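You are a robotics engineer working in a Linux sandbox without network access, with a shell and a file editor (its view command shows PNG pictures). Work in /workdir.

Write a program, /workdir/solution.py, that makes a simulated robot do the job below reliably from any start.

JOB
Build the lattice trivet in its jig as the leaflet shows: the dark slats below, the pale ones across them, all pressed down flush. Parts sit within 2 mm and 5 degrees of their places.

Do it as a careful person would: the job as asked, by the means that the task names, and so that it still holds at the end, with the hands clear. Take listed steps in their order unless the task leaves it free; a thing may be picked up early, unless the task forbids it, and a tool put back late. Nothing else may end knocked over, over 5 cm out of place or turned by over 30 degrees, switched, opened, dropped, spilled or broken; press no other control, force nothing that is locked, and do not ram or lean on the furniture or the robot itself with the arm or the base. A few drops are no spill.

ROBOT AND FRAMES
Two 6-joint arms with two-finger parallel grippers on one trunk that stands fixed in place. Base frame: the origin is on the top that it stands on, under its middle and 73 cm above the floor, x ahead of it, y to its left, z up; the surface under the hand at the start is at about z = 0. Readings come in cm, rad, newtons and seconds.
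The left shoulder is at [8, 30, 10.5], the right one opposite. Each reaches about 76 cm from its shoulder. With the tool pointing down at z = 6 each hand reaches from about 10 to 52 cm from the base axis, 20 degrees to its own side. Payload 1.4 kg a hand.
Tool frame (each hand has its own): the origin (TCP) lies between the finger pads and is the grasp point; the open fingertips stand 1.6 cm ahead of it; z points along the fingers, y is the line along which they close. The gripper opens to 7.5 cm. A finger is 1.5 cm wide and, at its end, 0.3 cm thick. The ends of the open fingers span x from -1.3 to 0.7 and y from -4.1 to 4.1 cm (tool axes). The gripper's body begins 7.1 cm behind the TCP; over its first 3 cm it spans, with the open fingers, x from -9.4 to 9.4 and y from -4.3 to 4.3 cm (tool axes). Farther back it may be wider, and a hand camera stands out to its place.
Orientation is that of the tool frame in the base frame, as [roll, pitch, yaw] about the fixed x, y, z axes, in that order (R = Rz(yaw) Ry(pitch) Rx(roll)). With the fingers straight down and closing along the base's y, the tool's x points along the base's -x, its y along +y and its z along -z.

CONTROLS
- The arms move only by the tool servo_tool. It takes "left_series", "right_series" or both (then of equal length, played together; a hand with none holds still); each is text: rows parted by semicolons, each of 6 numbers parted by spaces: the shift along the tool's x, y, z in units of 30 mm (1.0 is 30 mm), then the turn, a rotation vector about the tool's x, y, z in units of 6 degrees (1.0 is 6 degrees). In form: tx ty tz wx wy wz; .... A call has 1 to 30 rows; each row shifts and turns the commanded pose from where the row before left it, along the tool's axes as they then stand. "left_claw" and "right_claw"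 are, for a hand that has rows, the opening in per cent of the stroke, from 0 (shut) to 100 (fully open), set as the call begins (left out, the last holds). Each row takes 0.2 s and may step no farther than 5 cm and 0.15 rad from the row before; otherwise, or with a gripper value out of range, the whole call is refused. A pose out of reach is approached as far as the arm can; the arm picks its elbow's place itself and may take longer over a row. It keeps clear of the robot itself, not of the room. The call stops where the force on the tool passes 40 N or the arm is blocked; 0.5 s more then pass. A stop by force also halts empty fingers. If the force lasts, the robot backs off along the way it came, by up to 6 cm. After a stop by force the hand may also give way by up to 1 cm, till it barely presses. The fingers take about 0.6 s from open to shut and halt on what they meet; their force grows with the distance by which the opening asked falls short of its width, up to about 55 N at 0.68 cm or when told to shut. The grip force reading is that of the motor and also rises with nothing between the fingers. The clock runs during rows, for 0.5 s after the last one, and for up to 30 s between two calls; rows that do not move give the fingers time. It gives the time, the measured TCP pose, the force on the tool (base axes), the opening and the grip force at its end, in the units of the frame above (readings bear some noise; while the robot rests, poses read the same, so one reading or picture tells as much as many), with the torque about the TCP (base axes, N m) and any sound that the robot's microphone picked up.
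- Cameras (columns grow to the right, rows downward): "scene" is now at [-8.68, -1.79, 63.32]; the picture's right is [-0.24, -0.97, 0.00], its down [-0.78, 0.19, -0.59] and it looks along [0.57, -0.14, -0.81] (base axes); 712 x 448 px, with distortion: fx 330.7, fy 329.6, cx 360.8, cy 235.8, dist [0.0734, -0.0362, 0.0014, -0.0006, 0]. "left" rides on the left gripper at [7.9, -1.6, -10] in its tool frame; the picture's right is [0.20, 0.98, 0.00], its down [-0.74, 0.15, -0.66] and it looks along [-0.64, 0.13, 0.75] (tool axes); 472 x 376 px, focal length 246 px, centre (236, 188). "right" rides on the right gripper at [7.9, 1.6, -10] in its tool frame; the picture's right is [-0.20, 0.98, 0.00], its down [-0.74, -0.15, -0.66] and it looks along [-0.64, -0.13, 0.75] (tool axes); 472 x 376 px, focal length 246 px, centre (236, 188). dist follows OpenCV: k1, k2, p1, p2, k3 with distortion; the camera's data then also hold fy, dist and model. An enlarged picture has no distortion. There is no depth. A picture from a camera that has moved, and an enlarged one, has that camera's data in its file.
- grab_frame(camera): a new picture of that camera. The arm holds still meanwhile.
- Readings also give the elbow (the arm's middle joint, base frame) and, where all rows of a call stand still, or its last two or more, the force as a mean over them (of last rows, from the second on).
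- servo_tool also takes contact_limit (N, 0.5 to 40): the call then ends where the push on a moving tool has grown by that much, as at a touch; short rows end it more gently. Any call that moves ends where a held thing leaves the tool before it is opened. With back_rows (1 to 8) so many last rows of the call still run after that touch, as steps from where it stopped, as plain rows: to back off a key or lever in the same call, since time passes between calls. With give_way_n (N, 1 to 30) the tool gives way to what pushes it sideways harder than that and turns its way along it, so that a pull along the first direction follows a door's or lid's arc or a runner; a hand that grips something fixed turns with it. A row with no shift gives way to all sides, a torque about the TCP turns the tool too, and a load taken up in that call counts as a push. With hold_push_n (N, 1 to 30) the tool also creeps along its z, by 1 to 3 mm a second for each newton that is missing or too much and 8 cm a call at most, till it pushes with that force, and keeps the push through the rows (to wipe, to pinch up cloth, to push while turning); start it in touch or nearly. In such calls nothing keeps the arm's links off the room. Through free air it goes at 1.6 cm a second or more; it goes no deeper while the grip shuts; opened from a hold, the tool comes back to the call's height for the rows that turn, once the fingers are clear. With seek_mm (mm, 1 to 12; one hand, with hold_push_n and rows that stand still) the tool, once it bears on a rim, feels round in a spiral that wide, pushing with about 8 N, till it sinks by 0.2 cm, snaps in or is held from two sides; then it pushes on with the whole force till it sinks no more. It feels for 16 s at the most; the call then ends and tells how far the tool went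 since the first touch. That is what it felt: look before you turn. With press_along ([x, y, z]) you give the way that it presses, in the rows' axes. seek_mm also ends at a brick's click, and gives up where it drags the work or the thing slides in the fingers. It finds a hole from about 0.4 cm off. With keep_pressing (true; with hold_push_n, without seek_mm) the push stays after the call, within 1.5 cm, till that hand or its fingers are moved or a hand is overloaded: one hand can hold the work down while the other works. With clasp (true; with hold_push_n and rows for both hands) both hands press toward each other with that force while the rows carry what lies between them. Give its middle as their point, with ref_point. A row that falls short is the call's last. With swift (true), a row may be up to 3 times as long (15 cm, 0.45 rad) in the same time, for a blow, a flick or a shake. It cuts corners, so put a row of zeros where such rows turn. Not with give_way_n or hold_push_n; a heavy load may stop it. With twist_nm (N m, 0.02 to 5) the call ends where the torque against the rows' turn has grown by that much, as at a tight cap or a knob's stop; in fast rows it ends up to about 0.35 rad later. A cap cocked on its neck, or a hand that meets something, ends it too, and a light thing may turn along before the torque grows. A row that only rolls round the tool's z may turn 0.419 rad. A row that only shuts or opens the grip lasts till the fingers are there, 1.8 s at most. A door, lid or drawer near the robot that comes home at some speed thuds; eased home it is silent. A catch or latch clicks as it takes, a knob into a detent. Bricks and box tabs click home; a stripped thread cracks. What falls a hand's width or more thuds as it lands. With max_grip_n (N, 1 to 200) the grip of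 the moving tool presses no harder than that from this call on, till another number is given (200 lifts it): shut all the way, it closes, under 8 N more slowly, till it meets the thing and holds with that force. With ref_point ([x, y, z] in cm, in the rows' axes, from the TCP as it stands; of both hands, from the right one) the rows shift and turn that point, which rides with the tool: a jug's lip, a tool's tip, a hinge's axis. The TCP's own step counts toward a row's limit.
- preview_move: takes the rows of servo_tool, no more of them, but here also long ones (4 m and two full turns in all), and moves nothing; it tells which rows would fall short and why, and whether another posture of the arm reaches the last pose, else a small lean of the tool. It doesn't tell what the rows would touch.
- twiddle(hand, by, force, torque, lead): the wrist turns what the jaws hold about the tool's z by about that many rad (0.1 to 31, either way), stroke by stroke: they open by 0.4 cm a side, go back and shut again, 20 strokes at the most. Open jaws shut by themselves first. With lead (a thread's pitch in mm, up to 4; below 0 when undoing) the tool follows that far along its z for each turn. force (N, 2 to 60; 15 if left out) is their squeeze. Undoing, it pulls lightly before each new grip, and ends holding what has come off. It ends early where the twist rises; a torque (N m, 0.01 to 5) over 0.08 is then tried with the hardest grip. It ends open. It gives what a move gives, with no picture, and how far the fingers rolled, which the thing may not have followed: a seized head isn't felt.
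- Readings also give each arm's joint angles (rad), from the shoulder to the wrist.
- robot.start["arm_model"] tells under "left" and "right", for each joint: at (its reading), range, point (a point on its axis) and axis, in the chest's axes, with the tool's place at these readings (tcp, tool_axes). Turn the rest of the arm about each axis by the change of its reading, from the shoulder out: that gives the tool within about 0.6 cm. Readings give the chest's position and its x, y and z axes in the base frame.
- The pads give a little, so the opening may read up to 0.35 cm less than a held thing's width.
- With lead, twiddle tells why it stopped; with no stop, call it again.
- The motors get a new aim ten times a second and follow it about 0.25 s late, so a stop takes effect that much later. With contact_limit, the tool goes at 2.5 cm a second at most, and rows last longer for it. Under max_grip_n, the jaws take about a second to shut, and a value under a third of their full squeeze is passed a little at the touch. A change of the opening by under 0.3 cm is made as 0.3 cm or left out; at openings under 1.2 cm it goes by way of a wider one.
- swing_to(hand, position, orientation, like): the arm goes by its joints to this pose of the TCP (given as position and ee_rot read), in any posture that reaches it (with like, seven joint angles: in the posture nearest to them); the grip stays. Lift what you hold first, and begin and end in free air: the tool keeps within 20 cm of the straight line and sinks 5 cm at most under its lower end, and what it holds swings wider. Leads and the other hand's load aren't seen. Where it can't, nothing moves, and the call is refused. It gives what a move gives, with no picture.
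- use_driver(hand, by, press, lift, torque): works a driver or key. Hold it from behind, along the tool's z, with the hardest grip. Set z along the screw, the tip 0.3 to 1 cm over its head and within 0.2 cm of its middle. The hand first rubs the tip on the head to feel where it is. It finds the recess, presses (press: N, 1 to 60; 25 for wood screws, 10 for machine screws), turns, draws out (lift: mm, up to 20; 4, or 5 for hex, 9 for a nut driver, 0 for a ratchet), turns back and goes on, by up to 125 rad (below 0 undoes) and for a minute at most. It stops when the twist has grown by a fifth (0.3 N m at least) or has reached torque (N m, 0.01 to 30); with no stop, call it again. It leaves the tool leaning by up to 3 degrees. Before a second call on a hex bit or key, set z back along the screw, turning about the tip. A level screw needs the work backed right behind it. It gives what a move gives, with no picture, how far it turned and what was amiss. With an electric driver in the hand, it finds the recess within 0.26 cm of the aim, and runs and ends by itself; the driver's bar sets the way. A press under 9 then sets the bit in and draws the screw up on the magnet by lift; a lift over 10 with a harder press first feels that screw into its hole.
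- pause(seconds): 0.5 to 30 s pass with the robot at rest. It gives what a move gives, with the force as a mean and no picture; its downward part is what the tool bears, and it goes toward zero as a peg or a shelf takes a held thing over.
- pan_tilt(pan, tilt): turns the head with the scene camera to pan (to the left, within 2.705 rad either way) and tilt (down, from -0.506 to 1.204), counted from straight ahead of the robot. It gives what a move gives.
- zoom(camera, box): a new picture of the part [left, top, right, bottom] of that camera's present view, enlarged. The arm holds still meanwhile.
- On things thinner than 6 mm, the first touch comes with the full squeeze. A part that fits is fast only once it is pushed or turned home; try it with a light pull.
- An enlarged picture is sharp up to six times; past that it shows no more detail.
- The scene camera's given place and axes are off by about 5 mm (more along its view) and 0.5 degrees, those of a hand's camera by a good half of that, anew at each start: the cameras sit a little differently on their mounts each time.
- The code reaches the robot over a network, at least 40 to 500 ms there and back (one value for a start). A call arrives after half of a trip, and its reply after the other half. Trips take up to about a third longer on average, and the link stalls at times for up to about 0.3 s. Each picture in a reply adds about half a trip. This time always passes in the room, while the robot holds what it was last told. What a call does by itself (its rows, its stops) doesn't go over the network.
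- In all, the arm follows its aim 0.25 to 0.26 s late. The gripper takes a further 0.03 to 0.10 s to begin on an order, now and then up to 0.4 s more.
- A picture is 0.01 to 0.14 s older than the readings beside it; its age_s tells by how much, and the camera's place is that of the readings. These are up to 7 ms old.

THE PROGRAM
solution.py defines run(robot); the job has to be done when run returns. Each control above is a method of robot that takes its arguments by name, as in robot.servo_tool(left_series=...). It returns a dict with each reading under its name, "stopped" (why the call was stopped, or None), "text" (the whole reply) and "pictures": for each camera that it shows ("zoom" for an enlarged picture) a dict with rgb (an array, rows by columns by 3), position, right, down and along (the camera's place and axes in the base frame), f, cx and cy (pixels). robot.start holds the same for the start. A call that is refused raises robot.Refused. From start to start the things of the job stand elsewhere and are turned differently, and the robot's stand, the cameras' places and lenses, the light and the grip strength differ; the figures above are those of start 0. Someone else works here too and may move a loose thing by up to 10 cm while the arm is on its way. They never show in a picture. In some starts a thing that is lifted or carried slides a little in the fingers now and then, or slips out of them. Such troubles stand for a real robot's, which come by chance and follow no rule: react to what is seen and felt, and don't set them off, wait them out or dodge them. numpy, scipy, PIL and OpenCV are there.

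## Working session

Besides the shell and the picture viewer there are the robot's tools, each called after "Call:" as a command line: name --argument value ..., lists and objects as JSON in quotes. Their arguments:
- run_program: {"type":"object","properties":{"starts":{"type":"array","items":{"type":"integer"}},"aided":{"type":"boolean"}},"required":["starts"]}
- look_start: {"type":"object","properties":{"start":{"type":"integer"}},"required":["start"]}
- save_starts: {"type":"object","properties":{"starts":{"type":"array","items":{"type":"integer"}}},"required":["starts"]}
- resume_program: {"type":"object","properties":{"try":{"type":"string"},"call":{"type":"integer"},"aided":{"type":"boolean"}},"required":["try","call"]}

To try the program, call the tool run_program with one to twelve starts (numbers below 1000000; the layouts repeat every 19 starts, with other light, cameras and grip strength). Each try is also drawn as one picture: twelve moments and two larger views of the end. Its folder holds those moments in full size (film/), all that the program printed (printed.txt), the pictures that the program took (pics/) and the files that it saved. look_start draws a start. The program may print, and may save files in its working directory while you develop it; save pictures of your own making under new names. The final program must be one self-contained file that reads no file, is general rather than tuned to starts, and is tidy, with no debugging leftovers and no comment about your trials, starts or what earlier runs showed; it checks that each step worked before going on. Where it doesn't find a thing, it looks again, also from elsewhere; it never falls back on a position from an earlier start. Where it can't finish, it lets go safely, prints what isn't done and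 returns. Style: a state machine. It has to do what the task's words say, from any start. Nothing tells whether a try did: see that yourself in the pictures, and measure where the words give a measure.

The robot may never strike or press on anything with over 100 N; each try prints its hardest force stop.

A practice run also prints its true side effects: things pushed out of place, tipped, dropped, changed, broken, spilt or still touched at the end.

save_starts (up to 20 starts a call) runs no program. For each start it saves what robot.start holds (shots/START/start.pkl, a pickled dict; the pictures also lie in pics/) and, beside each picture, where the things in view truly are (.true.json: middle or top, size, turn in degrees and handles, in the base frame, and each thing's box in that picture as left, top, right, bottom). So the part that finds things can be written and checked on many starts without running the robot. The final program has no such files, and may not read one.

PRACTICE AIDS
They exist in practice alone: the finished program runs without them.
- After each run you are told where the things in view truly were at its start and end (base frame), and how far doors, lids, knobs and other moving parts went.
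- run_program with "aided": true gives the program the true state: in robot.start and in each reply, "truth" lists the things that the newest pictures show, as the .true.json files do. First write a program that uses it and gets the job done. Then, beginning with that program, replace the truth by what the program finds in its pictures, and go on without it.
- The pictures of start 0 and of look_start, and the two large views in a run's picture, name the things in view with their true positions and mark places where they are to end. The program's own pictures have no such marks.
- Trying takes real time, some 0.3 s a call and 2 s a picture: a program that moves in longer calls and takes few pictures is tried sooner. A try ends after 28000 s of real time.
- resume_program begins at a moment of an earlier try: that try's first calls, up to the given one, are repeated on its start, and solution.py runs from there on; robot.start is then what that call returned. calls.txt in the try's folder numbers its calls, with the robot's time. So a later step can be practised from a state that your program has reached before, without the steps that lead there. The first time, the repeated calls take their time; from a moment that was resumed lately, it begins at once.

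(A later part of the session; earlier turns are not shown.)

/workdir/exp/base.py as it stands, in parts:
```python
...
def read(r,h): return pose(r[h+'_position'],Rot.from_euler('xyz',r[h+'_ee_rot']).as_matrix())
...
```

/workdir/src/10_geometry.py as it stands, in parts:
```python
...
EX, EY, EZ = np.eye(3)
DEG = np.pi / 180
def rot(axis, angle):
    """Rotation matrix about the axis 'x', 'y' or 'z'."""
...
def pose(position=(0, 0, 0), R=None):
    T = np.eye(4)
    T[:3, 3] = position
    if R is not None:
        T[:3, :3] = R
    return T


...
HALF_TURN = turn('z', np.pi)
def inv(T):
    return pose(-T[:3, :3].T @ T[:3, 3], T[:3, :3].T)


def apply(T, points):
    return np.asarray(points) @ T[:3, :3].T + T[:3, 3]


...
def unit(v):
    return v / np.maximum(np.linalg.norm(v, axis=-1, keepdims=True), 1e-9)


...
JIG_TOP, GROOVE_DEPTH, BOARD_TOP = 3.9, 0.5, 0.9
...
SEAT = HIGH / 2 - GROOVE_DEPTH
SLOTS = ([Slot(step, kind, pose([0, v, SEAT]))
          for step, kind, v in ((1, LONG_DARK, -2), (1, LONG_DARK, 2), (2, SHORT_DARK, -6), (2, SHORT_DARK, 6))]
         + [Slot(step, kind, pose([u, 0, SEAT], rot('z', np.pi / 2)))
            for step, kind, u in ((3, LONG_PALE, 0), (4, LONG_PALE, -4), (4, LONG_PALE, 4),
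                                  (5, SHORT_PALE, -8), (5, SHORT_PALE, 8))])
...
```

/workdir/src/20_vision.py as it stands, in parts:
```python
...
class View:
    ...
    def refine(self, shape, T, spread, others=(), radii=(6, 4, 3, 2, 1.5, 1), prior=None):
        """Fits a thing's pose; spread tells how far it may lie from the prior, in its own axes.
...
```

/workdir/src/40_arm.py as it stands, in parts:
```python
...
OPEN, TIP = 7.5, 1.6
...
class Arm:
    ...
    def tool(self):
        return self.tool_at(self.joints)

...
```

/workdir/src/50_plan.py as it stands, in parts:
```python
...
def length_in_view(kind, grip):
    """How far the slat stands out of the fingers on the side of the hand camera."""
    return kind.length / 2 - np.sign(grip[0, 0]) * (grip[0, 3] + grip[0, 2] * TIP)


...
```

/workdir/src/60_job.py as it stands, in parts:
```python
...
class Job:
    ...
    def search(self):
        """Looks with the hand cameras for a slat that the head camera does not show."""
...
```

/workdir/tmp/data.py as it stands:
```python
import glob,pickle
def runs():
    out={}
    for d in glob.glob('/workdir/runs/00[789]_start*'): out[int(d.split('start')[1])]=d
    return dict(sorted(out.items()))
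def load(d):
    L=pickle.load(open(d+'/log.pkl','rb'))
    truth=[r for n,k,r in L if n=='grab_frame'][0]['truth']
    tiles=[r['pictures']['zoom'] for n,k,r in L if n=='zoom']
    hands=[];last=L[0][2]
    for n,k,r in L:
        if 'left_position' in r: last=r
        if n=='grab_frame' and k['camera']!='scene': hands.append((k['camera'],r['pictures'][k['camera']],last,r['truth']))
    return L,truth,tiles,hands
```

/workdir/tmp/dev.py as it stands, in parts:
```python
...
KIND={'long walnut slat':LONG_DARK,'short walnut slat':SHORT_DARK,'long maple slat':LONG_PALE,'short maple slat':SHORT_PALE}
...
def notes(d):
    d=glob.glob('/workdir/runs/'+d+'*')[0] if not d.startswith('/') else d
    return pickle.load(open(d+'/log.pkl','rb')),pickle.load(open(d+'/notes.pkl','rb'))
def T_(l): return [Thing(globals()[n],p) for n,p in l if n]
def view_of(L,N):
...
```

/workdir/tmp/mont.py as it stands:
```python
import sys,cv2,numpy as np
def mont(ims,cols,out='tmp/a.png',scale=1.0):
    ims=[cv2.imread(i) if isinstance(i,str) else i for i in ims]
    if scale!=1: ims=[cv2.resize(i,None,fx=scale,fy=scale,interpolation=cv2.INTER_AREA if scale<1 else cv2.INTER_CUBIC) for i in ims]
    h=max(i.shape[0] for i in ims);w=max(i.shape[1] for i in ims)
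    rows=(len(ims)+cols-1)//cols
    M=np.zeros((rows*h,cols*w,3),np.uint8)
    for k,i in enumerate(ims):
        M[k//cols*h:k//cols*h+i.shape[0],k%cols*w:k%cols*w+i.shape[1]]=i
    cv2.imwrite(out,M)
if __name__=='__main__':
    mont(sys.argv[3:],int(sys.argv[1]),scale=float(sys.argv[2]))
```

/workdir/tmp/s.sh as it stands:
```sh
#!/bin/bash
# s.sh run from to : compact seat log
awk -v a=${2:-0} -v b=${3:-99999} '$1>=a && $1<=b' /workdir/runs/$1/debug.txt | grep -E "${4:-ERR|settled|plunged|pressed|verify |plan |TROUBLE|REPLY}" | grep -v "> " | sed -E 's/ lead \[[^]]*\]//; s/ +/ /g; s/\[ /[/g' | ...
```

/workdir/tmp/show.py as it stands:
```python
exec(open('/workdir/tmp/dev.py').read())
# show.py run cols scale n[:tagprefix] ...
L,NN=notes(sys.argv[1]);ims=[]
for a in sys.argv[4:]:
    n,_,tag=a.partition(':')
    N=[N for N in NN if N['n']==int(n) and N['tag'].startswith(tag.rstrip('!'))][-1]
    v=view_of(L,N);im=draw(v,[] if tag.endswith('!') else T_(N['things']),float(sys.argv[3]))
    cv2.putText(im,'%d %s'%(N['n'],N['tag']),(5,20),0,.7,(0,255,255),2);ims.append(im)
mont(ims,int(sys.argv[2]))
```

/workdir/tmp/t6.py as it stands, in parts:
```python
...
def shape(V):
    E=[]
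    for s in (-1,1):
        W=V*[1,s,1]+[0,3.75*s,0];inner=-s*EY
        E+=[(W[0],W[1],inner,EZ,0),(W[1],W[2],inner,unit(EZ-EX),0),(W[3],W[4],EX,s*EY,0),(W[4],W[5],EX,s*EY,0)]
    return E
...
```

```bash
cd /workdir; python tmp/att.py 020 | grep -E "^020|T:|\|.*\||lay_down|push|search"; tmp/s.sh 020_start41 0 999 "verify|TROUBLE" | head -5;  tmp/s.sh 020_start44 100 250 "verify|TROUBLE|ERR|settled|plunged|plan|lay at"
```

```text
020_start41
  46 l l d a0 g-2.5 z(+0.05) |+0.15 +0.04>+0.18 -0.04 z0.27 V1 0.57 -0.00 z0.67,0.33 T:the long dark slat does not sit flush
020_start43
 194 r l p a0 g-4.5 z(+0.17) |-0.00 +0.01>+0.00 -0.03 z1.23 |-0.02 +0.02>-0.04 +0.02 z1.27 |+0.26 +0.10>+0.24 +0.01 z1.33 |-0.12 -0.10>-0.19 -0.01 z0.14 V5 0.75 +0.01 z-0.03,-0.11
020_start44
  93 l s d a0 g-2.5 z(+0.05) |+0.12 -0.07>+0.19 -0.04 z0.24 V2 0.58 -0.01 z0.63,0.56 T:the short dark slat does not sit flush
 117 r s d a0 g+2.5 z(-0.05) |+0.06 -0.06>+0.07 -0.02 z0.55 |-0.01 -0.01>-0.05 -0.01 z0.57 |+0.24 -0.08>+0.09 -0.04 z0.47 |-0.26 +0.02>-0.34 -0.01 z0.56 |-0.00 +0.03>+0.07 -0.01 z0.51 |+0.32 -0.06>+0.07 +0.01 z0.46 |-0.39 -0.09>-0.60 -0.03 z0.55 T:the short dark slat does not go into its slot lay_down
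020_start45
 212 r l p a0 g-4.5 z(+0.05) lay_down
 226 l l p a0 g+4.5 z(-0.17) T:the long pale slat is not where it was
 246 l l p a0 g+4.5 z(-0.17) T:the long pale slat is not where it was
 317 l s p a0 g-0.6 z(+0.52) lay_down
020_start46
 208 r l p a0 g-4.5 z(+0.17) |+0.03 +0.06>+0.14 -0.03 z1.12 |+0.05 -0.01>-0.09 -0.04 z-0.02 V5 0.83 +0.00 z-0.03,-0.03
 303 r s p a3 g+0.3 z(-0.05) hand_over hand_over T:the short pale slat cannot be handed over lay_down
 321 r s p a3 g+0.4 z(-0.17) hand_over lay_down
020_start48
  93 l s d a0 g+2.5 z(-0.05) |-0.07 -0.12>-0.13 -0.10 z0.61 |+0.04 +0.03>-0.00 +0.01 z0.14 V3 0.63 +0.00 z0.05,-0.10
 274 r s p a0 g-0.5 z(-0.09) lay_down
 288 l s p a0 g+0.5 z(-0.17) T:no free way for the right arm
020_start49
020_start50
  73 l l d a0 g+2.5 z(-0.17) T:; the commanded pose is now the measured one)
 149 l s d a0 g-2.5 z(+0.29) |+0.10 -0.08>+0.05 -0.15 z0.70 |+0.10 -0.02>+0.11 -0.05 z0.32 V2 0.67 -0.00 z0.45,0.64 T:the short dark slat does not sit flush
 231 r l p a0 g+4.5 z(-0.17) |+0.06 +0.06>-0.01 -0.01 z1.15 |+0.03 -0.01>+0.07 +0.01 z0.04 V4 0.77 -0.00 z-0.02,0.02
 353 r s p a0 g-0.6 z(+0.41) |+0.02 -0.02>+0.16 +0.01 z1.16 |-0.07 +0.05>-0.09 +0.00 z0.01 V8 0.68 -0.00 z-0.07,-0.05
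71 verify 1 q 0.57 [-0. 0.08 0.67 -0.01 0.02 0.33]
71 TROUBLE the long dark slat does not sit flush
99 verify 1 q 0.60 [0. 0.03 0.03 0. 0.04 0.08]
130 verify 0 q 0.70 [0. -0.01 0.02 0. 0.01 -0.12]
152 verify 3 q 0.64 [0. 0.01 0.01 0. -0.01 -0.08]
103 ERR [-0.07 -0.05 4.52 -0.07 -0.11 4.5 ] F [-0.7 2.5 -1.3]
106 ERR [-0.13 0.04 0.64 -0.13 0.06 0.66] F [0.1 0.1 -0.4]
108 settled [0.06 0.01 0.81 0.06 0.03 0.83]
109 plunged [0.12 -0.05 0.46 0.12 -0.09 0.45] [0.4 -1.8 3.4]
112 ERR [0.19 0.01 0.22 0.19 -0.09 0.26] F [-1.3 1.5 6.2]
117 verify 2 q 0.58 [-0.01 0.06 0.63 -0.01 0.01 0.56]
117 TROUBLE the short dark slat does not sit flush
117 plan right short dark slat att 0 cost 1.5 grip [2.49 -0. 1.53] [-0.05 0. -1. ] 2.7
131 ERR [0.02 -0.08 4.46 0.02 -0.04 4.49] F [-1. -1.2 0.5]
133 ERR [-0.02 -0.03 0.98 -0.02 -0.02 1.02] F [-0.5 -0.4 0.7]
133 settled [-0.02 -0.03 0.98 -0.02 -0.02 1.02]
134 plunged [0.06 -0.05 0.53 0.06 -0.06 0.52] [-0.1 0.9 5.7]
137 ERR [0.07 0. 0.54 0.07 -0.04 0.55] F [-1.2 -1.3 7.8]
142 ERR [-0.12 -0.03 0.84 -0.12 -0.02 0.79] F [0.2 0.1 1.3]
145 settled [-0.06 0.01 0.91 -0.06 0. 0.86]
146 plunged [-0.01 -0.01 0.62 -0.01 0. 0.57] [0. -1.2 3.7]
149 ERR [-0.05 0.01 0.61 -0.05 -0.02 0.54] F [-0.6 0.1 7.9]
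153 ERR [-0.05 -0.01 1.13 -0.05 0.02 1.08] F [0.3 0.5 -0.3]
156 settled [0.23 -0.02 0.82 0.23 -0.06 0.82]
157 plunged [0.24 -0.09 0.51 0.24 -0.07 0.51] [0.2 -0.6 4. ]
160 ERR [0.09 -0.02 0.46 0.09 -0.06 0.49] F [0.3 0.2 7.7]
164 ERR [0.09 0.06 1.05 0.09 0.02 1.02] F [0. 2.3 1.7]
165 settled [-0.21 0.04 0.92 -0.21 0.08 0.89]
166 plunged [-0.26 0.03 0.53 -0.26 0.01 0.5 ] [-0.1 0.4 5.6]
169 ERR [-0.34 0. 0.58 -0.34 -0.02 0.54] F [-1.5 0.2 7.8]
173 ERR [-0.24 0.1 1.03 -0.24 0.07 1.02] F [1.5 -0.6 1.4]
174 settled [0.02 0.06 0.87 0.02 0.03 0.83]
175 plunged [-0. 0.05 0.54 -0. 0.01 0.53] [1.5 0.8 5.2]
178 ERR [0.07 0.01 0.49 0.07 -0.02 0.52] F [0.4 -1.4 7.2]
183 ERR [-0.03 0.01 0.82 -0.03 -0.02 0.81] F [-0.2 0.8 0.4]
185 settled [0.3 0.01 0.76 0.3 0.01 0.73]
186 plunged [0.32 -0.05 0.56 0.32 -0.07 0.5 ] [0.2 -1.6 5.1]
189 ERR [0.07 0.05 0.48 0.07 -0.04 0.45] F [-1.7 0. 6.8]
193 ERR [0.28 -0.08 1.06 0.28 -0.09 1.01] F [0.1 0.9 0.6]
195 settled [-0.38 -0.01 0.87 -0.38 0. 0.86]
196 plunged [-0.39 -0.11 0.54 -0.39 -0.07 0.48] [0.2 0.5 6. ]
199 ERR [-0.6 -0.04 0.59 -0.6 -0.02 0.52] F [-1.5 0.2 7.7]
201 TROUBLE the short dark slat does not go into its slot
201 lay at [27. -30. 2.] -160.00000000000003
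206 plan right short dark slat att 0 cost 1.3 grip [-1.51 0. 1.54] [0.09 -0. -1. ] 2.7
217 ERR [0.18 -0.05 4.33 0.18 -0.1 4.22] F [-0.7 0.9 -0.2]
219 ERR [0.02 0.01 1.06 0.02 -0. 0.99] F [0.5 0. -0.1]
219 settled [0.02 0.01 1.06 0.02 -0. 0.99]
220 plunged [-0.01 0.06 0.38 -0.01 0.08 0.43] [0.4 -0.2 3.2]
223 ERR [0.05 -0.07 0.05 0.05 -0.04 0.01] F [0.3 0.3 5.6]
228 verify 3 q 0.60 [-0. 0.03 -0.06 -0. 0.05 0.06]
228 plan left short dark slat att 0 cost 1.2 grip [-2.49 0. 1.53] [0.05 0. -1. ] 2.7
242 ERR [-0.08 -0.02 4.61 -0.08 0.03 4.61] F [-0.9 -0.8 0.4]
245 ERR [-0.02 -0.01 0.73 -0.02 -0.01 0.71] F [0.2 -1.2 -0.5]
245 settled [-0.02 -0.01 0.73 -0.02 -0.01 0.71]
246 plunged [-0.01 0.01 0.03 -0.01 -0. 0.06] [0.8 -0.2 0.7]
249 ERR [0.1 0.02 -0. 0.1 0. -0.04] F [1.6 -1.3 7.8]
```

```bash
cd /workdir && cat > tmp/tru.py <<'E'
exec(open('/workdir/tmp/dev.py').read())
import re
def vec(s): return np.array([float(x) for x in re.search(r'\[([^\]]*)\]',s).group(1).split()])
rows=[]
for d in sum((sorted(glob.glob('/workdir/runs/'+a+'*')) for a in sys.argv[1:]),[]):
    L=pickle.load(open(d+'/log.pkl','rb'));wait=False
    for l in open(d+'/debug.txt'):
        w=l.split()
        if len(w)<2: continue
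        if w[1]=='plunged': wait=True;pl=vec(l)
        elif w[1]=='ERR' and wait:
            wait=False;n=int(w[0]);e=vec(l);tr=L[n][2]['truth']
            J=[t for t in tr if 'jig' in t['name']]
            if not J: continue
            v=list(J[0].values());Jp=pose([*v[1][:2],JIG_TOP],rot('z',J[0][[k for k in J[0] if 'turn' in k][0]]*DEG))
            best=None
            for t in tr:
                if t['name'] in KIND:
                    p=np.array(list(t.values())[1])
                    if 4.75<p[2]<6:
                        for s in SLOTS:
                            if s.kind is KIND[t['name']]:
                                o=apply(inv(Jp@s.pose),p)
                                if np.linalg.norm(o[:2])<1: print(d[-10:],n,s.kind.name,'true',o,'meas %.2f %.2f %.2f'%(e[0],e[[1,4]].mean(),e[[2,5]].mean()),'skew %.2f'%(e[4]-e[1]))
E
python tmp/tru.py 019 020; python tmp/show.py 020_start44 3 1.3 133:held 133:jig 137:jig 117:verify 219:jig 106:jig
```

```text
Traceback (most recent call last):
  File "/workdir/tmp/tru.py", line 15, in <module>
    v=list(J[0].values());Jp=pose([*v[1][:2],JIG_TOP],rot('z',J[0][[k for k in J[0] if 'turn' in k][0]]*DEG))
                                                                   ~~~~~~~~~~~~~~~~~~~~~~~~~~~~~~~~^^^
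IndexError: list index out of range
```

View /workdir/tmp/a.png

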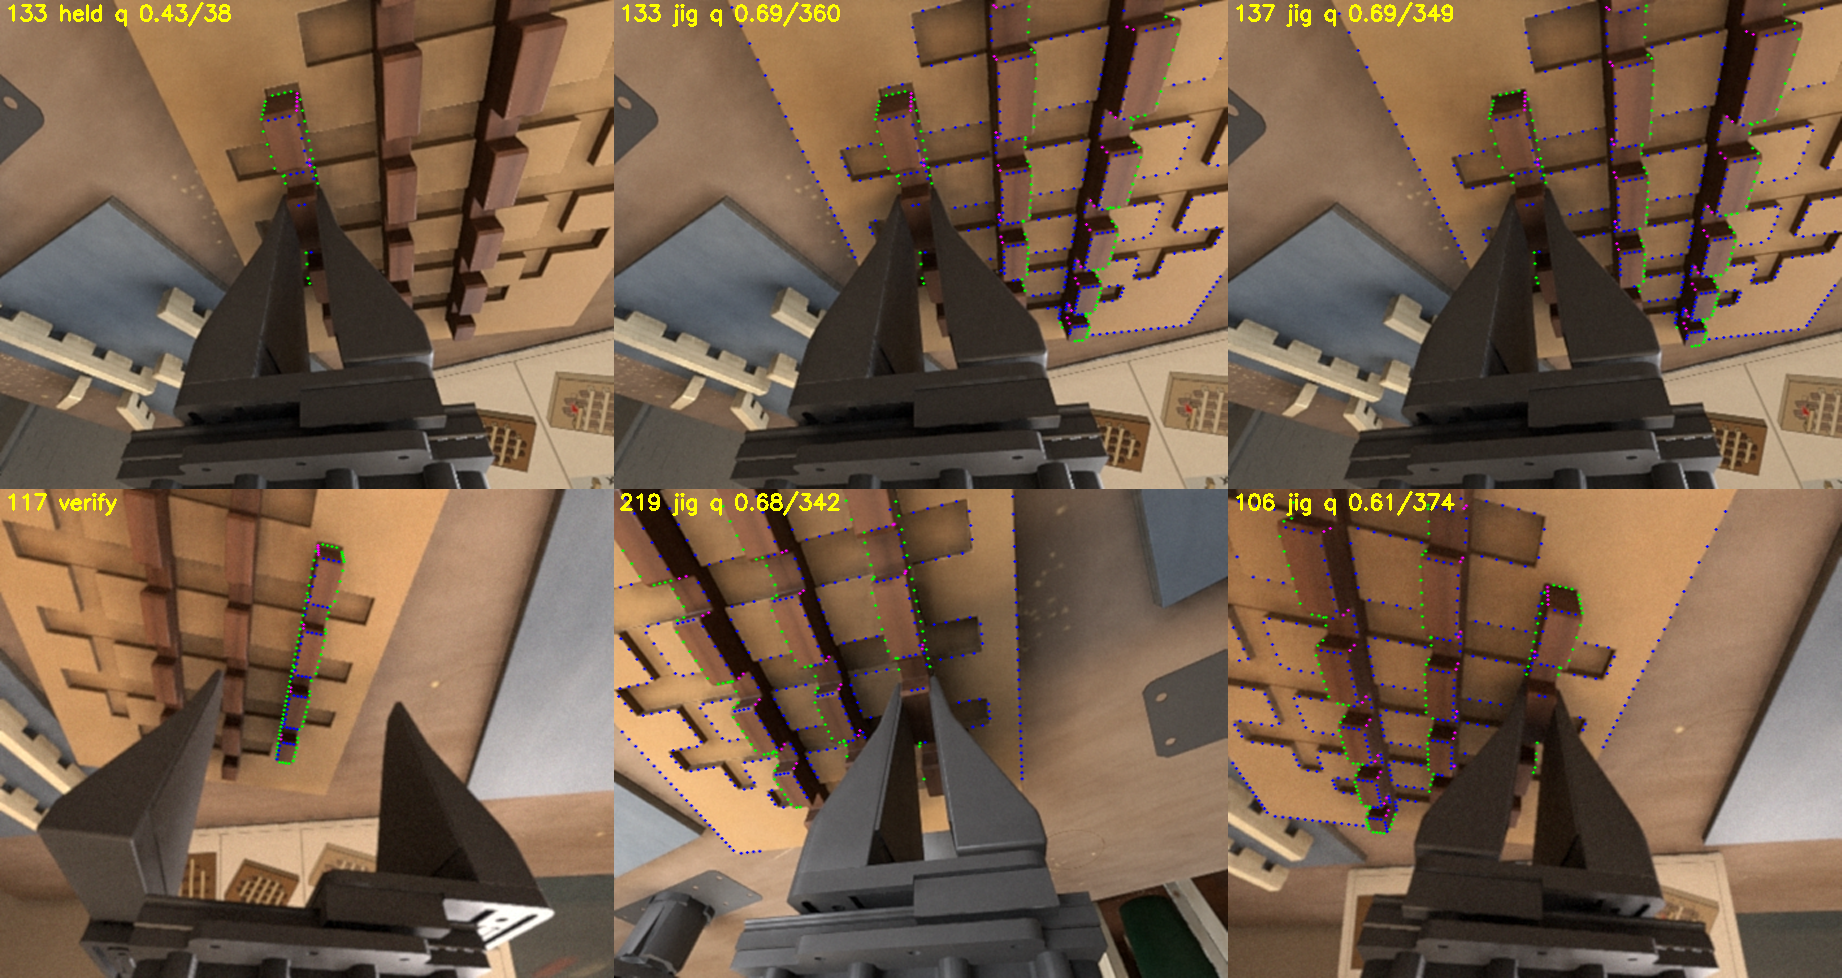

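```bash
cd /workdir && python - <<'E'
import pickle
L=pickle.load(open('/workdir/runs/020_start44/log.pkl','rb'))
print(L[137][2]['truth'][:2])
for n in (112,117,133,137,149,160,169,178,189,199):
    print(n,[(list(t.values())[1],list(t.values())[3]) for t in L[n][2]['truth'] if t['name']=='short walnut slat' and list(t.values())[1][2]>4])
E
```

```text
[{'name': 'trivet jig', 'centre': [21.8, -4.9, 2.0], 'size': [26.0, 21.0, 3.9], 'yaw': -20.0, 'tilt': 0, 'foot_top_z': [0.0, 3.9]}, {'name': 'long walnut slat', 'centre': [22.5, -3.0, 4.5], 'size': [21.0, 1.2, 2.2], 'yaw': -20.0, 'tilt': 0, 'foot_top_z': [3.4, 5.6]}]
112 [([24.0, 0.7, 4.7], -20.0)]
117 [([24.0, 0.7, 4.8], -20.0)]
133 [([19.9, -10.6, 5.2], -19.0)]
137 [([19.9, -10.6, 4.7], -19.0)]
149 [([19.9, -10.6, 4.7], -20.0)]
160 [([19.8, -10.5, 4.6], -20.0)]
169 [([20.2, -10.7, 4.8], -20.0)]
178 [([19.8, -10.6, 4.7], -20.0)]
189 [([19.7, -10.5, 4.6], -20.0)]
199 [([20.5, -10.8, 4.8], -19.0)]
```

```bash
cd /workdir && cat > tmp/tru.py <<'E'
exec(open('/workdir/tmp/dev.py').read())
import re
def vec(s): return np.array([float(x) for x in re.search(r'\[([^\]]*)\]',s).group(1).split()])
rows=[]
for d in sum((sorted(glob.glob('/workdir/runs/'+a+'*')) for a in sys.argv[1:]),[]):
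    L=pickle.load(open(d+'/log.pkl','rb'));wait=False;kind=None
    for l in open(d+'/debug.txt'):
        w=l.split()
        if len(w)<2: continue
        if w[1]=='plan': kind=' '.join(w[3:6])
        if w[1]=='plunged': wait=True;pl=vec(l)
        elif w[1]=='ERR' and wait:
            wait=False;n=int(w[0]);e=vec(l);tr=L[n][2]['truth']
            J=[t for t in tr if 'jig' in t['name']]
            if not J: continue
            Jp=pose([*J[0]['centre'][:2],JIG_TOP],rot('z',J[0]['yaw']*DEG))
            C=[t for t in tr if t['name'] in KIND and KIND[t['name']].name==kind and t['centre'][2]>4]
            for t in C:
                if t['foot_top_z'][1]>5.65 or (e[[2,5]].mean()>.28 and 'dark' in kind and len(C)==1):
                        for s in SLOTS:
                            if s.kind is KIND[t['name']]:
                                o=apply(inv(Jp@s.pose),t['centre'])
                                if np.linalg.norm(o[:2])<1: print(d[-10:],n,s.kind.name[:10],'true',o,t['tilt'],t['foot_top_z'],'meas %.2f %.2f %.2f'%(e[0],e[[1,4]].mean(),e[[2,5]].mean()),'skew %.2f pitch %.2f'%(e[4]-e[1],e[5]-e[2]))
E
python tmp/tru.py 019 020
```

```text
019_start0 70 long dark  true [-0.05  0.01  0.2 ] 1 [3.4, 6.0] meas -0.19 0.02 0.12 skew -0.02 pitch -0.18
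019_start0 102 long dark  true [-0.46  0.03  0.2 ] 1 [3.4, 6.1] meas 0.52 -0.01 0.00 skew -0.09 pitch 0.28
019_start0 116 long dark  true [ 0.05 -0.01  0.  ] 0 [3.4, 5.7] meas 0.01 0.01 -0.17 skew -0.03 pitch -0.15
019_start0 142 short dark true [-0.04  0.04  0.1 ] 1 [3.4, 5.8] meas -0.05 0.04 0.20 skew -0.06 pitch 0.01
019_start0 322 short pale true [0.02 0.06 0.  ] 1 [3.3, 5.7] meas 0.07 0.06 0.03 skew -0.04 pitch 0.17
019_start0 349 short pale true [0.07 0.05 0.  ] 1 [3.3, 5.8] meas 0.03 -0.04 -0.02 skew -0.03 pitch -0.14
019_start1 64 long dark  true [0.1 0.  0.2] 1 [3.4, 6.1] meas -0.00 -0.04 0.30 skew 0.04 pitch 0.08
019_start1 75 long dark  true [0.1 0.  0.2] 1 [3.4, 6.1] meas -0.02 -0.01 0.32 skew 0.05 pitch 0.02
019_start1 84 long dark  true [0.3 0.1 0.5] 0 [3.9, 6.1] meas 0.25 0.04 0.64 skew -0.16 pitch 0.07
019_start1 140 long dark  true [0.3 0.  0.2] 1 [3.4, 6.1] meas -0.24 -0.01 0.27 skew 0.13 pitch -0.34
019_start1 151 long dark  true [0.1 0.  0.2] 1 [3.4, 6.0] meas 0.07 0.03 0.18 skew -0.02 pitch 0.11
019_start1 175 short dark true [-0.1  0.   0. ] 0 [3.4, 5.7] meas -0.04 0.04 0.12 skew 0.01 pitch 0.01
019_start2 68 long dark  true [0.12 0.01 0.2 ] 1 [3.4, 6.1] meas -0.03 0.01 0.14 skew -0.03 pitch -0.25
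019_start2 94 long dark  true [0.1  0.04 0.2 ] 1 [3.4, 6.0] meas -0.02 -0.02 0.13 skew 0.00 pitch 0.12
019_start2 231 long pale  true [-0.02 -0.1   0.  ] 1 [3.3, 5.7] meas 0.13 0.08 0.03 skew -0.02 pitch 0.02
019_start2 312 short pale true [-0.04 -0.03  0.  ] 1 [3.3, 5.7] meas 0.06 0.06 0.00 skew 0.02 pitch 0.16
019_start9 64 long dark  true [ 0.15 -0.06  0.2 ] 1 [3.4, 6.1] meas -0.02 -0.04 0.29 skew -0.01 pitch -0.10
019_start9 74 long dark  true [0.26 0.02 0.2 ] 1 [3.4, 6.1] meas 0.10 -0.05 0.31 skew -0.06 pitch 0.07
019_start9 84 long dark  true [0.48 0.09 0.3 ] 2 [3.4, 6.1] meas 0.34 0.03 0.31 skew 0.06 pitch 0.07
019_start9 100 long dark  true [-0.05 -0.02  0.1 ] 1 [3.4, 5.8] meas -0.19 -0.04 0.18 skew 0.00 pitch -0.05
019_start9 148 short dark true [ 0.06 -0.    0.  ] 0 [3.4, 5.7] meas 0.01 -0.07 0.06 skew -0.03 pitch -0.06
019_start9 173 short dark true [ 0.04 -0.02  0.  ] 0 [3.4, 5.7] meas 0.05 0.01 0.09 skew 0.01 pitch -0.02
20_start41 66 long dark  true [-0.33  0.01  0.2 ] 1 [3.4, 6.1] meas 0.18 -0.04 0.27 skew -0.07 pitch 0.18
20_start41 125 long dark  true [-0.07  0.    0.2 ] 1 [3.4, 6.0] meas 0.00 -0.04 0.22 skew -0.04 pitch 0.02
20_start41 147 short dark true [0.01 0.   0.2 ] 2 [3.4, 6.0] meas -0.04 0.01 0.19 skew 0.01 pitch -0.06
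20_start41 243 long pale  true [0.04 0.   0.  ] 0 [3.3, 5.7] meas -0.16 -0.06 0.03 skew -0.03 pitch -0.05
20_start43 68 long dark  true [0.1 0.  0.2] 1 [3.4, 6.0] meas 0.05 0.03 0.24 skew -0.08 pitch -0.09
20_start43 214 long pale  true [0.1 0.  1.1] 1 [4.4, 6.8] meas 0.00 -0.03 1.23 skew -0.03 pitch -0.03
20_start43 224 long pale  true [0.1 0.  1.1] 1 [4.4, 6.8] meas -0.04 0.02 1.27 skew 0.08 pitch 0.03
20_start43 237 long pale  true [0.3 0.  1.2] 1 [4.4, 6.9] meas 0.24 0.01 1.33 skew 0.00 pitch 0.16
20_start43 348 short pale true [-0.1 -0.1  0.1] 2 [3.3, 5.8] meas -0.07 0.01 0.06 skew -0.08 pitch -0.15
20_start44 112 short dark true [0.15 0.01 0.2 ] 2 [3.4, 6.1] meas 0.19 -0.04 0.24 skew -0.10 pitch 0.04
20_start44 137 short dark true [ 0.16 -0.01  0.2 ] 2 [3.4, 6.0] meas 0.07 -0.02 0.55 skew -0.04 pitch 0.01
20_start44 149 short dark true [ 0.16 -0.01  0.2 ] 2 [3.4, 6.1] meas -0.05 -0.01 0.57 skew -0.03 pitch -0.07
20_start44 160 short dark true [0.04 0.05 0.1 ] 1 [3.4, 5.9] meas 0.09 -0.04 0.47 skew -0.04 pitch 0.03
20_start44 169 short dark true [0.48 0.   0.3 ] 2 [3.4, 6.1] meas -0.34 -0.01 0.56 skew -0.02 pitch -0.04
20_start44 178 short dark true [ 0.07 -0.04  0.2 ] 2 [3.4, 6.0] meas 0.07 -0.01 0.51 skew -0.03 pitch 0.03
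20_start44 189 short dark true [-0.06  0.02  0.1 ] 1 [3.4, 5.8] meas 0.07 0.01 0.46 skew -0.09 pitch -0.03
20_start44 199 short dark true [0.8  0.01 0.3 ] 2 [3.4, 6.1] meas -0.60 -0.03 0.55 skew 0.02 pitch -0.07
20_start45 173 long pale  true [0.  0.  0.2] 1 [3.5, 5.9] meas -0.03 -0.06 0.11 skew 0.03 pitch -0.06
20_start45 207 long pale  true [-0.03  0.03  0.  ] 1 [3.3, 5.7] meas -0.10 0.01 0.08 skew 0.00 pitch -0.04
20_start45 312 short pale true [-0.05  0.06  0.  ] 1 [3.3, 5.7] meas 0.05 -0.08 0.26 skew 0.01 pitch 0.05
20_start45 361 short pale true [0.09 0.03 0.  ] 1 [3.3, 5.7] meas -0.03 0.01 -0.01 skew 0.01 pitch -0.10
20_start46 113 long dark  true [0.  0.  0.1] 1 [3.4, 5.9] meas 0.05 0.04 0.11 skew 0.01 pitch 0.04
20_start46 169 short dark true [0.  0.  0.1] 1 [3.4, 5.7] meas 0.12 -0.00 0.07 skew -0.05 pitch -0.09
20_start46 229 long pale  true [0.2 0.  1.1] 0 [4.5, 6.7] meas 0.14 -0.03 1.12 skew -0.01 pitch -0.07
20_start48 65 long dark  true [ 0.1  -0.02  0.2 ] 1 [3.4, 5.9] meas 0.08 0.02 0.29 skew 0.07 pitch -0.27
20_start48 88 long dark  true [0.13 0.01 0.2 ] 1 [3.4, 6.0] meas -0.03 -0.04 0.21 skew 0.03 pitch -0.02
20_start48 112 short dark true [0.22 0.12 0.5 ] 1 [3.9, 6.1] meas -0.13 -0.10 0.61 skew -0.10 pitch 0.05
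20_start48 123 short dark true [0.03 0.04 0.  ] 0 [3.4, 5.7] meas -0.00 0.01 0.14 skew 0.04 pitch -0.02
20_start48 146 short dark true [-0.03 -0.04  0.1 ] 1 [3.4, 5.8] meas -0.05 0.03 0.04 skew 0.00 pitch -0.01
20_start48 206 long pale  true [ 0.01 -0.12  0.1 ] 1 [3.3, 5.8] meas 0.10 0.04 0.09 skew -0.06 pitch 0.00
20_start48 269 short pale true [-0.05 -0.06  0.  ] 1 [3.3, 5.7] meas 0.13 0.04 0.11 skew -0.06 pitch -0.01
20_start49 65 long dark  true [-0.15  0.06  0.2 ] 1 [3.4, 6.0] meas 0.05 -0.03 0.21 skew -0.04 pitch 0.21
20_start49 254 short pale true [-0.01  0.02  0.  ] 1 [3.3, 5.7] meas 0.08 0.03 0.07 skew -0.02 pitch 0.09
20_start49 289 short pale true [0.12 0.06 0.  ] 1 [3.3, 5.7] meas 0.01 -0.02 -0.05 skew 0.00 pitch -0.14
20_start50 68 long dark  true [0. 0. 0.] 0 [3.4, 5.6] meas 0.02 0.06 0.28 skew 0.01 pitch -0.15
20_start50 121 long dark  true [0. 0. 0.] 0 [3.4, 5.7] meas -0.07 0.01 0.08 skew 0.03 pitch 0.10
20_start50 178 short dark true [-0.1  0.1  0.5] 1 [3.9, 6.1] meas 0.05 -0.15 0.70 skew 0.09 pitch 0.03
20_start50 189 short dark true [-0.2  0.   0.2] 2 [3.4, 6.1] meas 0.11 -0.05 0.32 skew 0.02 pitch 0.07
20_start50 255 long pale  true [-0.1  0.   1.1] 1 [4.4, 6.8] meas -0.01 -0.01 1.15 skew -0.02 pitch -0.09
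20_start50 384 short pale true [0. 0. 0.] 0 [3.4, 5.7] meas 0.16 0.01 1.16 skew 0.03 pitch 0.10
20_start50 384 short pale true [-0.2 -0.1  1.1] 1 [4.5, 6.7] meas 0.16 0.01 1.16 skew 0.03 pitch 0.10
```

```bash
cd /workdir && cat > tmp/bias.py <<'E'
exec(open('/workdir/tmp/dev.py').read())
rows=[]
for d in sum((sorted(glob.glob('/workdir/runs/'+a+'*')) for a in sys.argv[1:]),[]):
    L,NN=notes(d);pick=0
    for i,N in enumerate(NN):
        if N['tag'].startswith('lying'): pick=N['n']
        if N['tag'].startswith('jig') and NN[i-1]['tag'].startswith('held') and NN[i-1]['n']==N['n'] and N['things']:
            th=T_(N['things']);jig=th[0].pose;slat=th[-1];tr=L[N['n']][2]['truth']
            J=[t for t in tr if 'jig' in t['name']]
            if not J: continue
            Jp=pose([*J[0]['centre'][:2],JIG_TOP],rot('z',J[0]['yaw']*DEG))
            if Jp[:3,0]@jig[:3,0]<0: Jp=Jp@HALF_TURN
            m=(inv(jig)@slat.pose);C=[apply(inv(Jp),t['centre']) for t in tr if KIND.get(t['name']) is slat.shape]
            if not C: continue
            c=min(C,key=lambda c:np.linalg.norm(c-m[:3,3]));e=m[:3,3]-c
            h=c[2]-SEAT
            if np.linalg.norm(e)>1 or not (.6<h<3 if slat.shape.look=='dark' else 1.6<h<3.5): continue
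            cam=(inv(jig)@N['camera'])[:3,3];ax=m[:3,0]*np.sign(m[:3,0]@(cam-m[:3,3]))
            k=0 if N['loads'][0] is not None else 1;g=inv(N['loads'][k]);tool=N['tools'][k]
            rows.append((int(d.split('start')[-1]),slat.shape.look=='dark',slat.shape.length,k,np.arcsin((inv(jig)@tool)[2,0])/DEG,length_in_view(slat.shape,g),g[2,3]+g[2,2]*TIP,e@ax,e@np.cross(EZ,ax),e[2],pick))
R=np.array(rows);pickle.dump(R,open('/workdir/tmp/bias.pkl','wb'))
_,first=np.unique(R[:,0]*1000+R[:,-1],return_index=True);R=R[first]
for dark in (1,0):
    r=R[R[:,1]==dark];print('dark' if dark else 'pale',len(r),'mean',r[:,6:10].mean(0),'sd',r[:,6:10].std(0))
    print(' corr along~z %.2f'%np.corrcoef(r[:,7],r[:,9])[0,1],'slope',np.polyfit(r[:,9],r[:,7],1),' z~tipdepth',np.polyfit(r[:,6],r[:,9],1),np.corrcoef(r[:,6],r[:,9])[0,1].round(2))
    for s in np.unique(r[:,0]): print('  ',int(s),r[r[:,0]==s][:,7],r[r[:,0]==s][:,9],r[r[:,0]==s][:,6])
E
python tmp/bias.py 019 020
```

```text
dark 37 mean [-0.04  0.04  0.01  0.04] sd [0.09 0.06 0.04 0.12]
 corr along~z 0.10 slope [0.05 0.03]  z~tipdepth [-0.16  0.03] -0.11
   0 [ 0.09 -0.03] [-0.09 -0.06] [0.01 0.04]
   1 [ 0.06  0.08 -0.01 -0.02] [ 0.07 -0.01  0.05  0.01] [-0.06 -0.08 -0.09 -0.02]
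   2 [ 0.11  0.11  0.03 -0.03] [-0.02 -0.03 -0.04 -0.15] [-0.18  0.05 -0.09 -0.06]
   9 [0.12 0.14 0.01 0.05] [ 0.14 -0.06  0.04  0.1 ] [-0.02 -0.02 -0.1  -0.1 ]
   41 [0.1  0.15 0.  ] [0.06 0.1  0.  ] [-0.13 -0.13  0.29]
   43 [-0.01 -0.01] [0.07 0.06] [-0.15  0.06]
   44 [-0.05  0.15  0.08 -0.05] [ 0.03  0.3   0.02 -0.08] [-0.06 -0.18 -0.03 -0.01]
   45 [ 0.07 -0.07 -0.02  0.02] [ 0.03 -0.17 -0.02  0.03] [-0.09 -0.12  0.   -0.04]
   46 [0.01] [-0.02] [-0.03]
   48 [ 0.14  0.08 -0.01  0.  ] [ 0.13 -0.03  0.08 -0.07] [-0.13  0.04 -0.04 -0.09]
   49 [0.05] [0.06] [0.04]
   50 [-0.01  0.03  0.02 -0.06] [0.3  0.   0.11 0.49] [-0.12  0.07 -0.06  0.06]
pale 60 mean [ 0.    0.03 -0.02  0.03] sd [0.19 0.07 0.05 0.08]
 corr along~z 0.61 slope [0.55 0.02]  z~tipdepth [0.07 0.03] 0.15
   0 [ 0.05  0.    0.15 -0.05 -0.08] [ 0.05  0.1   0.09 -0.02 -0.07] [-0.04  0.01  0.   -0.03 -0.33]
   1 [ 0.01  0.03  0.11  0.07 -0.  ] [-0.02  0.1   0.12  0.08 -0.13] [-0.04 -0.17  0.01  0.04 -0.18]
   2 [ 0.02  0.02 -0.05 -0.01 -0.08] [ 0.01  0.04 -0.04 -0.07 -0.05] [ 0.12  0.02 -0.1  -0.02  0.29]
   9 [ 0.1   0.08  0.09  0.15 -0.06] [ 0.09  0.09  0.01  0.18 -0.1 ] [0.94 0.02 0.07 0.08 0.15]
   41 [ 0.02  0.15  0.02  0.09 -0.11] [ 0.13  0.08  0.01  0.04 -0.04] [-0.08 -0.02 -0.08 -0.07 -0.1 ]
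   43 [0.05 0.14 0.08 0.13 0.04] [ 0.04  0.05  0.04  0.24 -0.01] [-0.02 -0.11 -0.22 -0.14  0.05]
   44 [ 0.02  0.03 -0.03 -0.08  0.04] [ 0.04  0.01 -0.1   0.04 -0.03] [ 0.02 -0.15  0.37  0.   -0.  ]
   45 [-0.06  0.07 -0.02  0.01 -0.01] [-0.06  0.08 -0.11  0.25 -0.02] [-0.42  0.15  0.17  0.34 -0.02]
   46 [ 0.06  0.07  0.04  0.1  -0.03] [ 0.15  0.01  0.02  0.05 -0.09] [-0.08  0.08 -0.11  0.12 -0.02]
   48 [ 0.12  0.08 -0.02  0.04 -0.12] [ 0.06  0.01  0.06  0.09 -0.09] [ 0.06  0.02 -0.16  0.05 -0.27]
   49 [ 0.02  0.09 -0.03  0.05 -0.11] [ 0.    0.08  0.02  0.06 -0.  ] [-0.03 -0.05 -0.16 -0.19  0.06]
   50 [0.06 0.06 0.04 0.1  0.19] [ 0.05  0.01 -0.02  0.11  0.08] [0.05 0.01 0.08 0.1  0.17]
```

```bash
cd /workdir && cat > tmp/t22.py <<'E'
exec(open('/workdir/tmp/dev.py').read())
rows=[]
for d in sum((sorted(glob.glob('/workdir/runs/'+a+'*')) for a in sys.argv[1:]),[]):
    L,NN=notes(d);pick=0;done=set()
    for i,N in enumerate(NN):
        if N['tag'].startswith('lying'): pick=N['n']
        if N['tag'].startswith('jig') and NN[i-1]['tag'].startswith('held') and NN[i-1]['n']==N['n'] and N['things']:
            th=T_(N['things']);jig=th[0].pose;slat=th[-1];tr=L[N['n']][2]['truth']
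            J=[t for t in tr if 'jig' in t['name']]
            if not J or pick in done: continue
            Jp=pose([*J[0]['centre'][:2],JIG_TOP],rot('z',J[0]['yaw']*DEG))
            if Jp[:3,0]@jig[:3,0]<0: Jp=Jp@HALF_TURN
            m=(inv(jig)@slat.pose);C=[apply(inv(Jp),t['centre']) for t in tr if KIND.get(t['name']) is slat.shape]
            if not C: continue
            c=min(C,key=lambda c:np.linalg.norm(c-m[:3,3]));e=m[:3,3]-c
            h=c[2]-SEAT
            if np.linalg.norm(e)>1 or not (.6<h<3 if slat.shape.look=='dark' else 1.6<h<3.5): continue
            done.add(pick)
            cam=(inv(jig)@N['camera'])[:3,3];ax=m[:3,0]*np.sign(m[:3,0]@(cam-m[:3,3]))
            k=0 if N['loads'][0] is not None else 1;tool=N['tools'][k];v=view_of(L,N);T=slat.pose
            axes = abs(T[:3, :3].T @ tool[:3, :3]);out=[]
            ray=unit(T[:3,3]+T[:3,0]*np.sign(T[:3,0]@(N['camera'][:3,3]-T[:3,3]))*slat.shape.length/2*.8-N['camera'][:3,3])
            for depth,pitch,steps in ((0.05,0.004,(0,)),(0.4,0.004,(-.5,0,.5)),(0.4,0.03,(-.5,0,.5))):
                sp=np.r_[axes @ [0.5, 0.05, depth], axes @ [0.01, pitch, 0.008]]
                f=max((v.refine(slat.shape,pose(ray*s)@T,sp) for s in steps),key=lambda f:f.quality);e=(inv(jig)@f.pose)[:3,3]-c
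                out+=[f.quality,e@ax,e[2]]
            rows.append([int(d.split('start')[-1]),N['n'],slat.shape.look=='dark']+out)
R=np.array(rows)
for dark in (1,0):
    r=R[R[:,2]==dark];print(r[:,3:].mean(0),r[:,3:].std(0))
    print(r[(abs(r[:,5])>.17)|(r[:,6]-r[:,3]>.02)|(r[:,9]-r[:,3]>.03)])
E
python tmp/t22.py 019 020
```

```text
[0.54 0.04 0.04 0.55 0.03 0.07 0.56 0.02 0.04] [0.05 0.06 0.12 0.05 0.09 0.21 0.05 0.08 0.18]
[[  0.    90.     1.     0.49   0.09  -0.09   0.53  -0.14   0.22   0.52  -0.14   0.2 ]
 [  9.   140.     1.     0.48   0.01   0.04   0.49   0.02  -0.16   0.51   0.    -0.1 ]
 [ 44.   133.     1.     0.45   0.15   0.29   0.45   0.29   0.75   0.45   0.09   0.1 ]
 [ 44.   245.     1.     0.45   0.01  -0.08   0.53  -0.03  -0.07   0.53  -0.04  -0.05]
 [ 45.    82.     1.     0.46  -0.06  -0.16   0.5    0.01   0.21   0.5    0.01   0.2 ]
 [ 50.    59.     1.     0.56   0.07   0.3    0.57  -0.08  -0.06   0.57  -0.05  -0.06]
 [ 50.   109.     1.     0.52   0.02  -0.01   0.55  -0.16  -0.33   0.54  -0.14  -0.34]
 [ 50.   163.     1.     0.59  -0.06   0.5    0.59  -0.05   0.51   0.59  -0.06   0.45]]
[0.66 0.04 0.04 0.67 0.13 0.22 0.67 0.13 0.25] [0.04 0.07 0.08 0.04 0.1  0.15 0.04 0.09 0.16]
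[[  0.   342.     0.     0.54  -0.08  -0.07   0.57   0.14   0.21   0.56   0.14   0.24]
 [  1.   277.     0.     0.64   0.12   0.14   0.66   0.33   0.45   0.67   0.29   0.46]
 [  1.   371.     0.     0.64  -0.    -0.13   0.67   0.12   0.18   0.66   0.12   0.2 ]
 [  2.   307.     0.     0.64  -0.    -0.06   0.66   0.14   0.22   0.67   0.14   0.23]
 [  2.   330.     0.     0.67  -0.07  -0.05   0.72   0.22   0.11   0.71   0.23   0.12]
 [  9.   285.     0.     0.63   0.15   0.19   0.65   0.3    0.45   0.65   0.28   0.48]
 [ 43.   312.     0.     0.65   0.14   0.25   0.65   0.15   0.27   0.64   0.15   0.29]
 [ 44.   277.     0.     0.63   0.02   0.04   0.66   0.15   0.38   0.65   0.14   0.4 ]
 [ 45.   166.     0.     0.57  -0.04  -0.03   0.65   0.13   0.32   0.64   0.13   0.34]
 [ 45.   193.     0.     0.62   0.07   0.08   0.65   0.29   0.43   0.65   0.22   0.41]
 [ 45.   277.     0.     0.55  -0.01  -0.1    0.59   0.12   0.33   0.6    0.12   0.32]
 [ 45.   303.     0.     0.64   0.01   0.25   0.66   0.14   0.6    0.66   0.14   0.61]
 [ 45.   351.     0.     0.58  -0.01  -0.02   0.64   0.15   0.33   0.64   0.15   0.32]
 [ 48.   226.     0.     0.66  -0.02   0.07   0.68   0.11   0.34   0.67   0.08   0.36]
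 [ 48.   317.     0.     0.64  -0.11  -0.09   0.71   0.05   0.26   0.7    0.04   0.26]
 [ 50.   285.     0.     0.63   0.06   0.01   0.66   0.21   0.39   0.66   0.22   0.39]]
```

```bash
cd /workdir && tmp/s.sh 020_start45 212 275 "lying|held|TROUBLE|plan|lay at|survey 3"; echo; tmp/s.sh 020_start46 300 360 "lying|held|TROUBLE|plan|lay at|offered|gap"; echo; tmp/s.sh 020_start48 274 305 "lying|held|TROUBLE|plan|lay at|offered|gap"; echo;  tmp/s.sh 020_start50 73 100 "lying|held|TROUBLE|plan|lay at|REPLY|survey 3"; python tmp/show.py 020_start45 3 1.3 $(grep -E "^2[2-7][0-9] lying" runs/020_start45/debug.txt | awk '{print $1":lying"}' | head -6)
```

```text
212 plan right long pale slat att 0 cost 1.5 grip [-4.49 0. 1.53] [0.05 0. -1. ] 2.7
214 lying q 0.76/127 [-0.24 -0.19 -0.06 -0.86 0.87 -0.09]
217 lying q 0.66/108 [-0.08 0.03 0.02 0.14 0.02 0.05]
219 gap 1.08 held [-4.36 -0.02 1.92]
221 held q 0.61/33 [-0.04 0.02 -0.01 0.02 -0.01 -0.14]
221 lay at [15. 0. 1.1] 100.0
223 held q 0.54/33 [-0.01 -0.01 0.01 0.03 0.01 0.12]
226 plan left long pale slat att 0 cost 1.6 grip [4.5 -0. 1.57] [-0.17 0. -0.98] 2.7
231 lying q 0.82/129 [-0.13 0.2 0.19 -1.08 0.5 -0.06]
233 lying q 0.68/108 [-0.9 -0.09 -0.19 -1.03 -1.32 0.43]
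233 TROUBLE the long pale slat is not where it was
246 survey 3 6 [('long pale slat', ([15.04, 0.09, 1.09]), 0), ('short pale slat', ([37.91, -13.93, 2. ]), 0), ('short pale slat', ([31.63, -32.05, 1.1
246 plan left long pale slat att 0 cost 1.8 grip [4.5 -0. 1.57] [-0.17 0. -0.98] 2.7
249 lying q 0.80/129 [-0.2 0.22 0.21 -1.31 0.59 -0.19]
251 lying q 0.69/106 [-0.94 -0.05 -0.24 -1.1 -1.36 0.3 ]
251 TROUBLE the long pale slat is not where it was
264 survey 3 6 [('long pale slat', ([15.04, 0.09, 1.1 ]), 0), ('short pale slat', ([37.91, -13.93, 2. ]), 0), ('short pale slat', ([31.63, -32.05, 1.1
264 plan left long pale slat att 0 cost 2.0 grip [4.42 -0. 1.73] [-0.05 0. -1. ] 2.7
267 lying q 0.81/129 [-0.2 0.27 0.21 -1. 0.6 -0.22]
269 lying q 0.69/111 [-0.6 -0.08 -0.17 -1.12 -1.03 0.2 ]
271 gap 1.11 held [-4.27 0.06 2.05]
273 held q 0.54/33 [0.01 -0.01 0.01 0.03 -0.01 -0.05]
275 held q 0.56/33 [0. -0. 0.01 0.02 -0.01 0.03]

303 plan right short pale slat att 3 cost 1.7 grip [0.32 -1.53 -0. ] [-0.05 1. 0. ] 3.7
305 lying q 0.77/86 [0.42 0.13 0.16 0.41 -0.38 -0.29]
308 lying q 0.75/86 [-0.04 0.01 0. 0.2 0.02 0.13]
311 gap 2.09 held [-0.28 0.01 1.46]
313 held q 0.67/49 [0. -0.01 -0.03 0.04 0.13 0.03]
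316 held q 0.54/33 [0.26 0.31 -0.01 0.05 0.04 -10.57]
316 TROUBLE the short pale slat cannot be handed over
316 lay at [18. -6. 0.6] -100.0
318 held q 0.61/51 [-0.08 -0.43 0.03 -0.07 -0.02 11.31]
321 plan right short pale slat att 3 cost 1.7 grip [0.41 -1.57 -0. ] [-0.17 0.98 0. ] 3.7
323 lying q 0.73/86 [-0.01 -0.05 0.18 0.09 0.38 0.59]
326 lying q 0.72/85 [0.01 -0.01 -0.04 -0.67 0.08 -0.09]
328 gap 2.09 held [-0.15 -0.06 1.64]
330 held q 0.68/51 [0.06 -0.08 -0. 0.01 -0.04 0.02]
332 held q 0.42/50 [-0.02 -0.06 -0. -0.03 0.07 -0. ]
335 offered q 0.55/48 [-0.27 -0.13 -0.01 -0. 0.01 -0.62]
338 gap 1.1 held [3.17 0.13 1.89]
344 held q 0.52/43 [0.25 -0.03 -0.01 -0.02 0. -0.08]
344 lay at [30. 30. 1.98] -100.0
346 held q 0.69/42 [0.01 0.01 0. -0.09 0. -0.03]
349 plan left short pale slat att 0 cost 1.1 grip [0.5 -0. 1.57] [-0.17 0. -0.98] 2.7
352 lying q 0.76/76 [-0.44 0.17 0.01 -0.3 -0.04 -0.06]
355 lying q 0.65/76 [0.14 0.01 0.02 -0. 0.09 -0.42]
357 gap 1.1 held [-0.33 -0.18 1.65]
359 held q 0.66/34 [0.08 0.02 -0.02 -0.05 0.01 0.17]

274 plan right short pale slat att 0 cost 1.3 grip [-0.49 0. 1.54] [-0.09 0. -1. ] 2.7
276 lying q 0.76/76 [-0.62 0.15 -0.11 -0.3 0.74 0.19]
279 lying q 0.71/75 [0.04 0.01 -0.04 -0.02 0.37 -0.04]
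281 gap 1.12 held [-0.63 -0.02 1.53]
283 held q 0.55/28 [0.2 -0.01 0.01 0.04 0.01 0.07]
283 lay at [15. -6. 1.1] 100.0
285 held q 0.61/28 [-0. -0.02 0.01 0.06 0. 0.1 ]
288 plan left short pale slat att 0 cost 1.4 grip [0.5 -0. 1.57] [-0.17 0. -0.98] 2.7
288 TROUBLE no free way for the right arm
301 plan left short pale slat att 0 cost 1.4 grip [0.5 -0. 1.57] [-0.17 0. -0.98] 2.7
304 lying q 0.80/76 [-0.16 0.19 0.14 -1.2 0.5 -0.19]

73 plan left long dark slat att 0 cost 1.4 grip [2.5 -0. 1.57] [-0.17 0. -0.98] 2.7
75 lying q 0.77/138 [0.33 -0.08 0.02 -0.2 -0.81 0.02]
79 lying q 0.72/111 [-0.05 0.07 -0.01 -0.4 -0.14 0.01]
82 gap 1.1 held [-2.08 0.05 1.97]
83 REPLY ['clock: 168.5', "left joints allow a turn about the tool's z of: [2.269, -2.094]", 'stopped in row 6 (left hand): the held thing left the to
84 TROUBLE the left arm was stopped (stopped in row 6 (left hand): the held thing left the tool; the commanded pose is now the measured one)
96 survey 3 1 [('long dark slat', ([36.44, 21.75, 2. ]), 0), ('long pale slat', ([36.51, -19.38, 2. ]), 0), ('short dark slat', ([38.57, 27.28, 2. ]),
96 plan left long dark slat att 0 cost 1.9 grip [6.5 -0. 1.57] [-0.17 0. -0.98] 2.7
98 lying q 0.78/159 [0.3 0.07 -0.04 0.03 -0.72 -0.18]
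```

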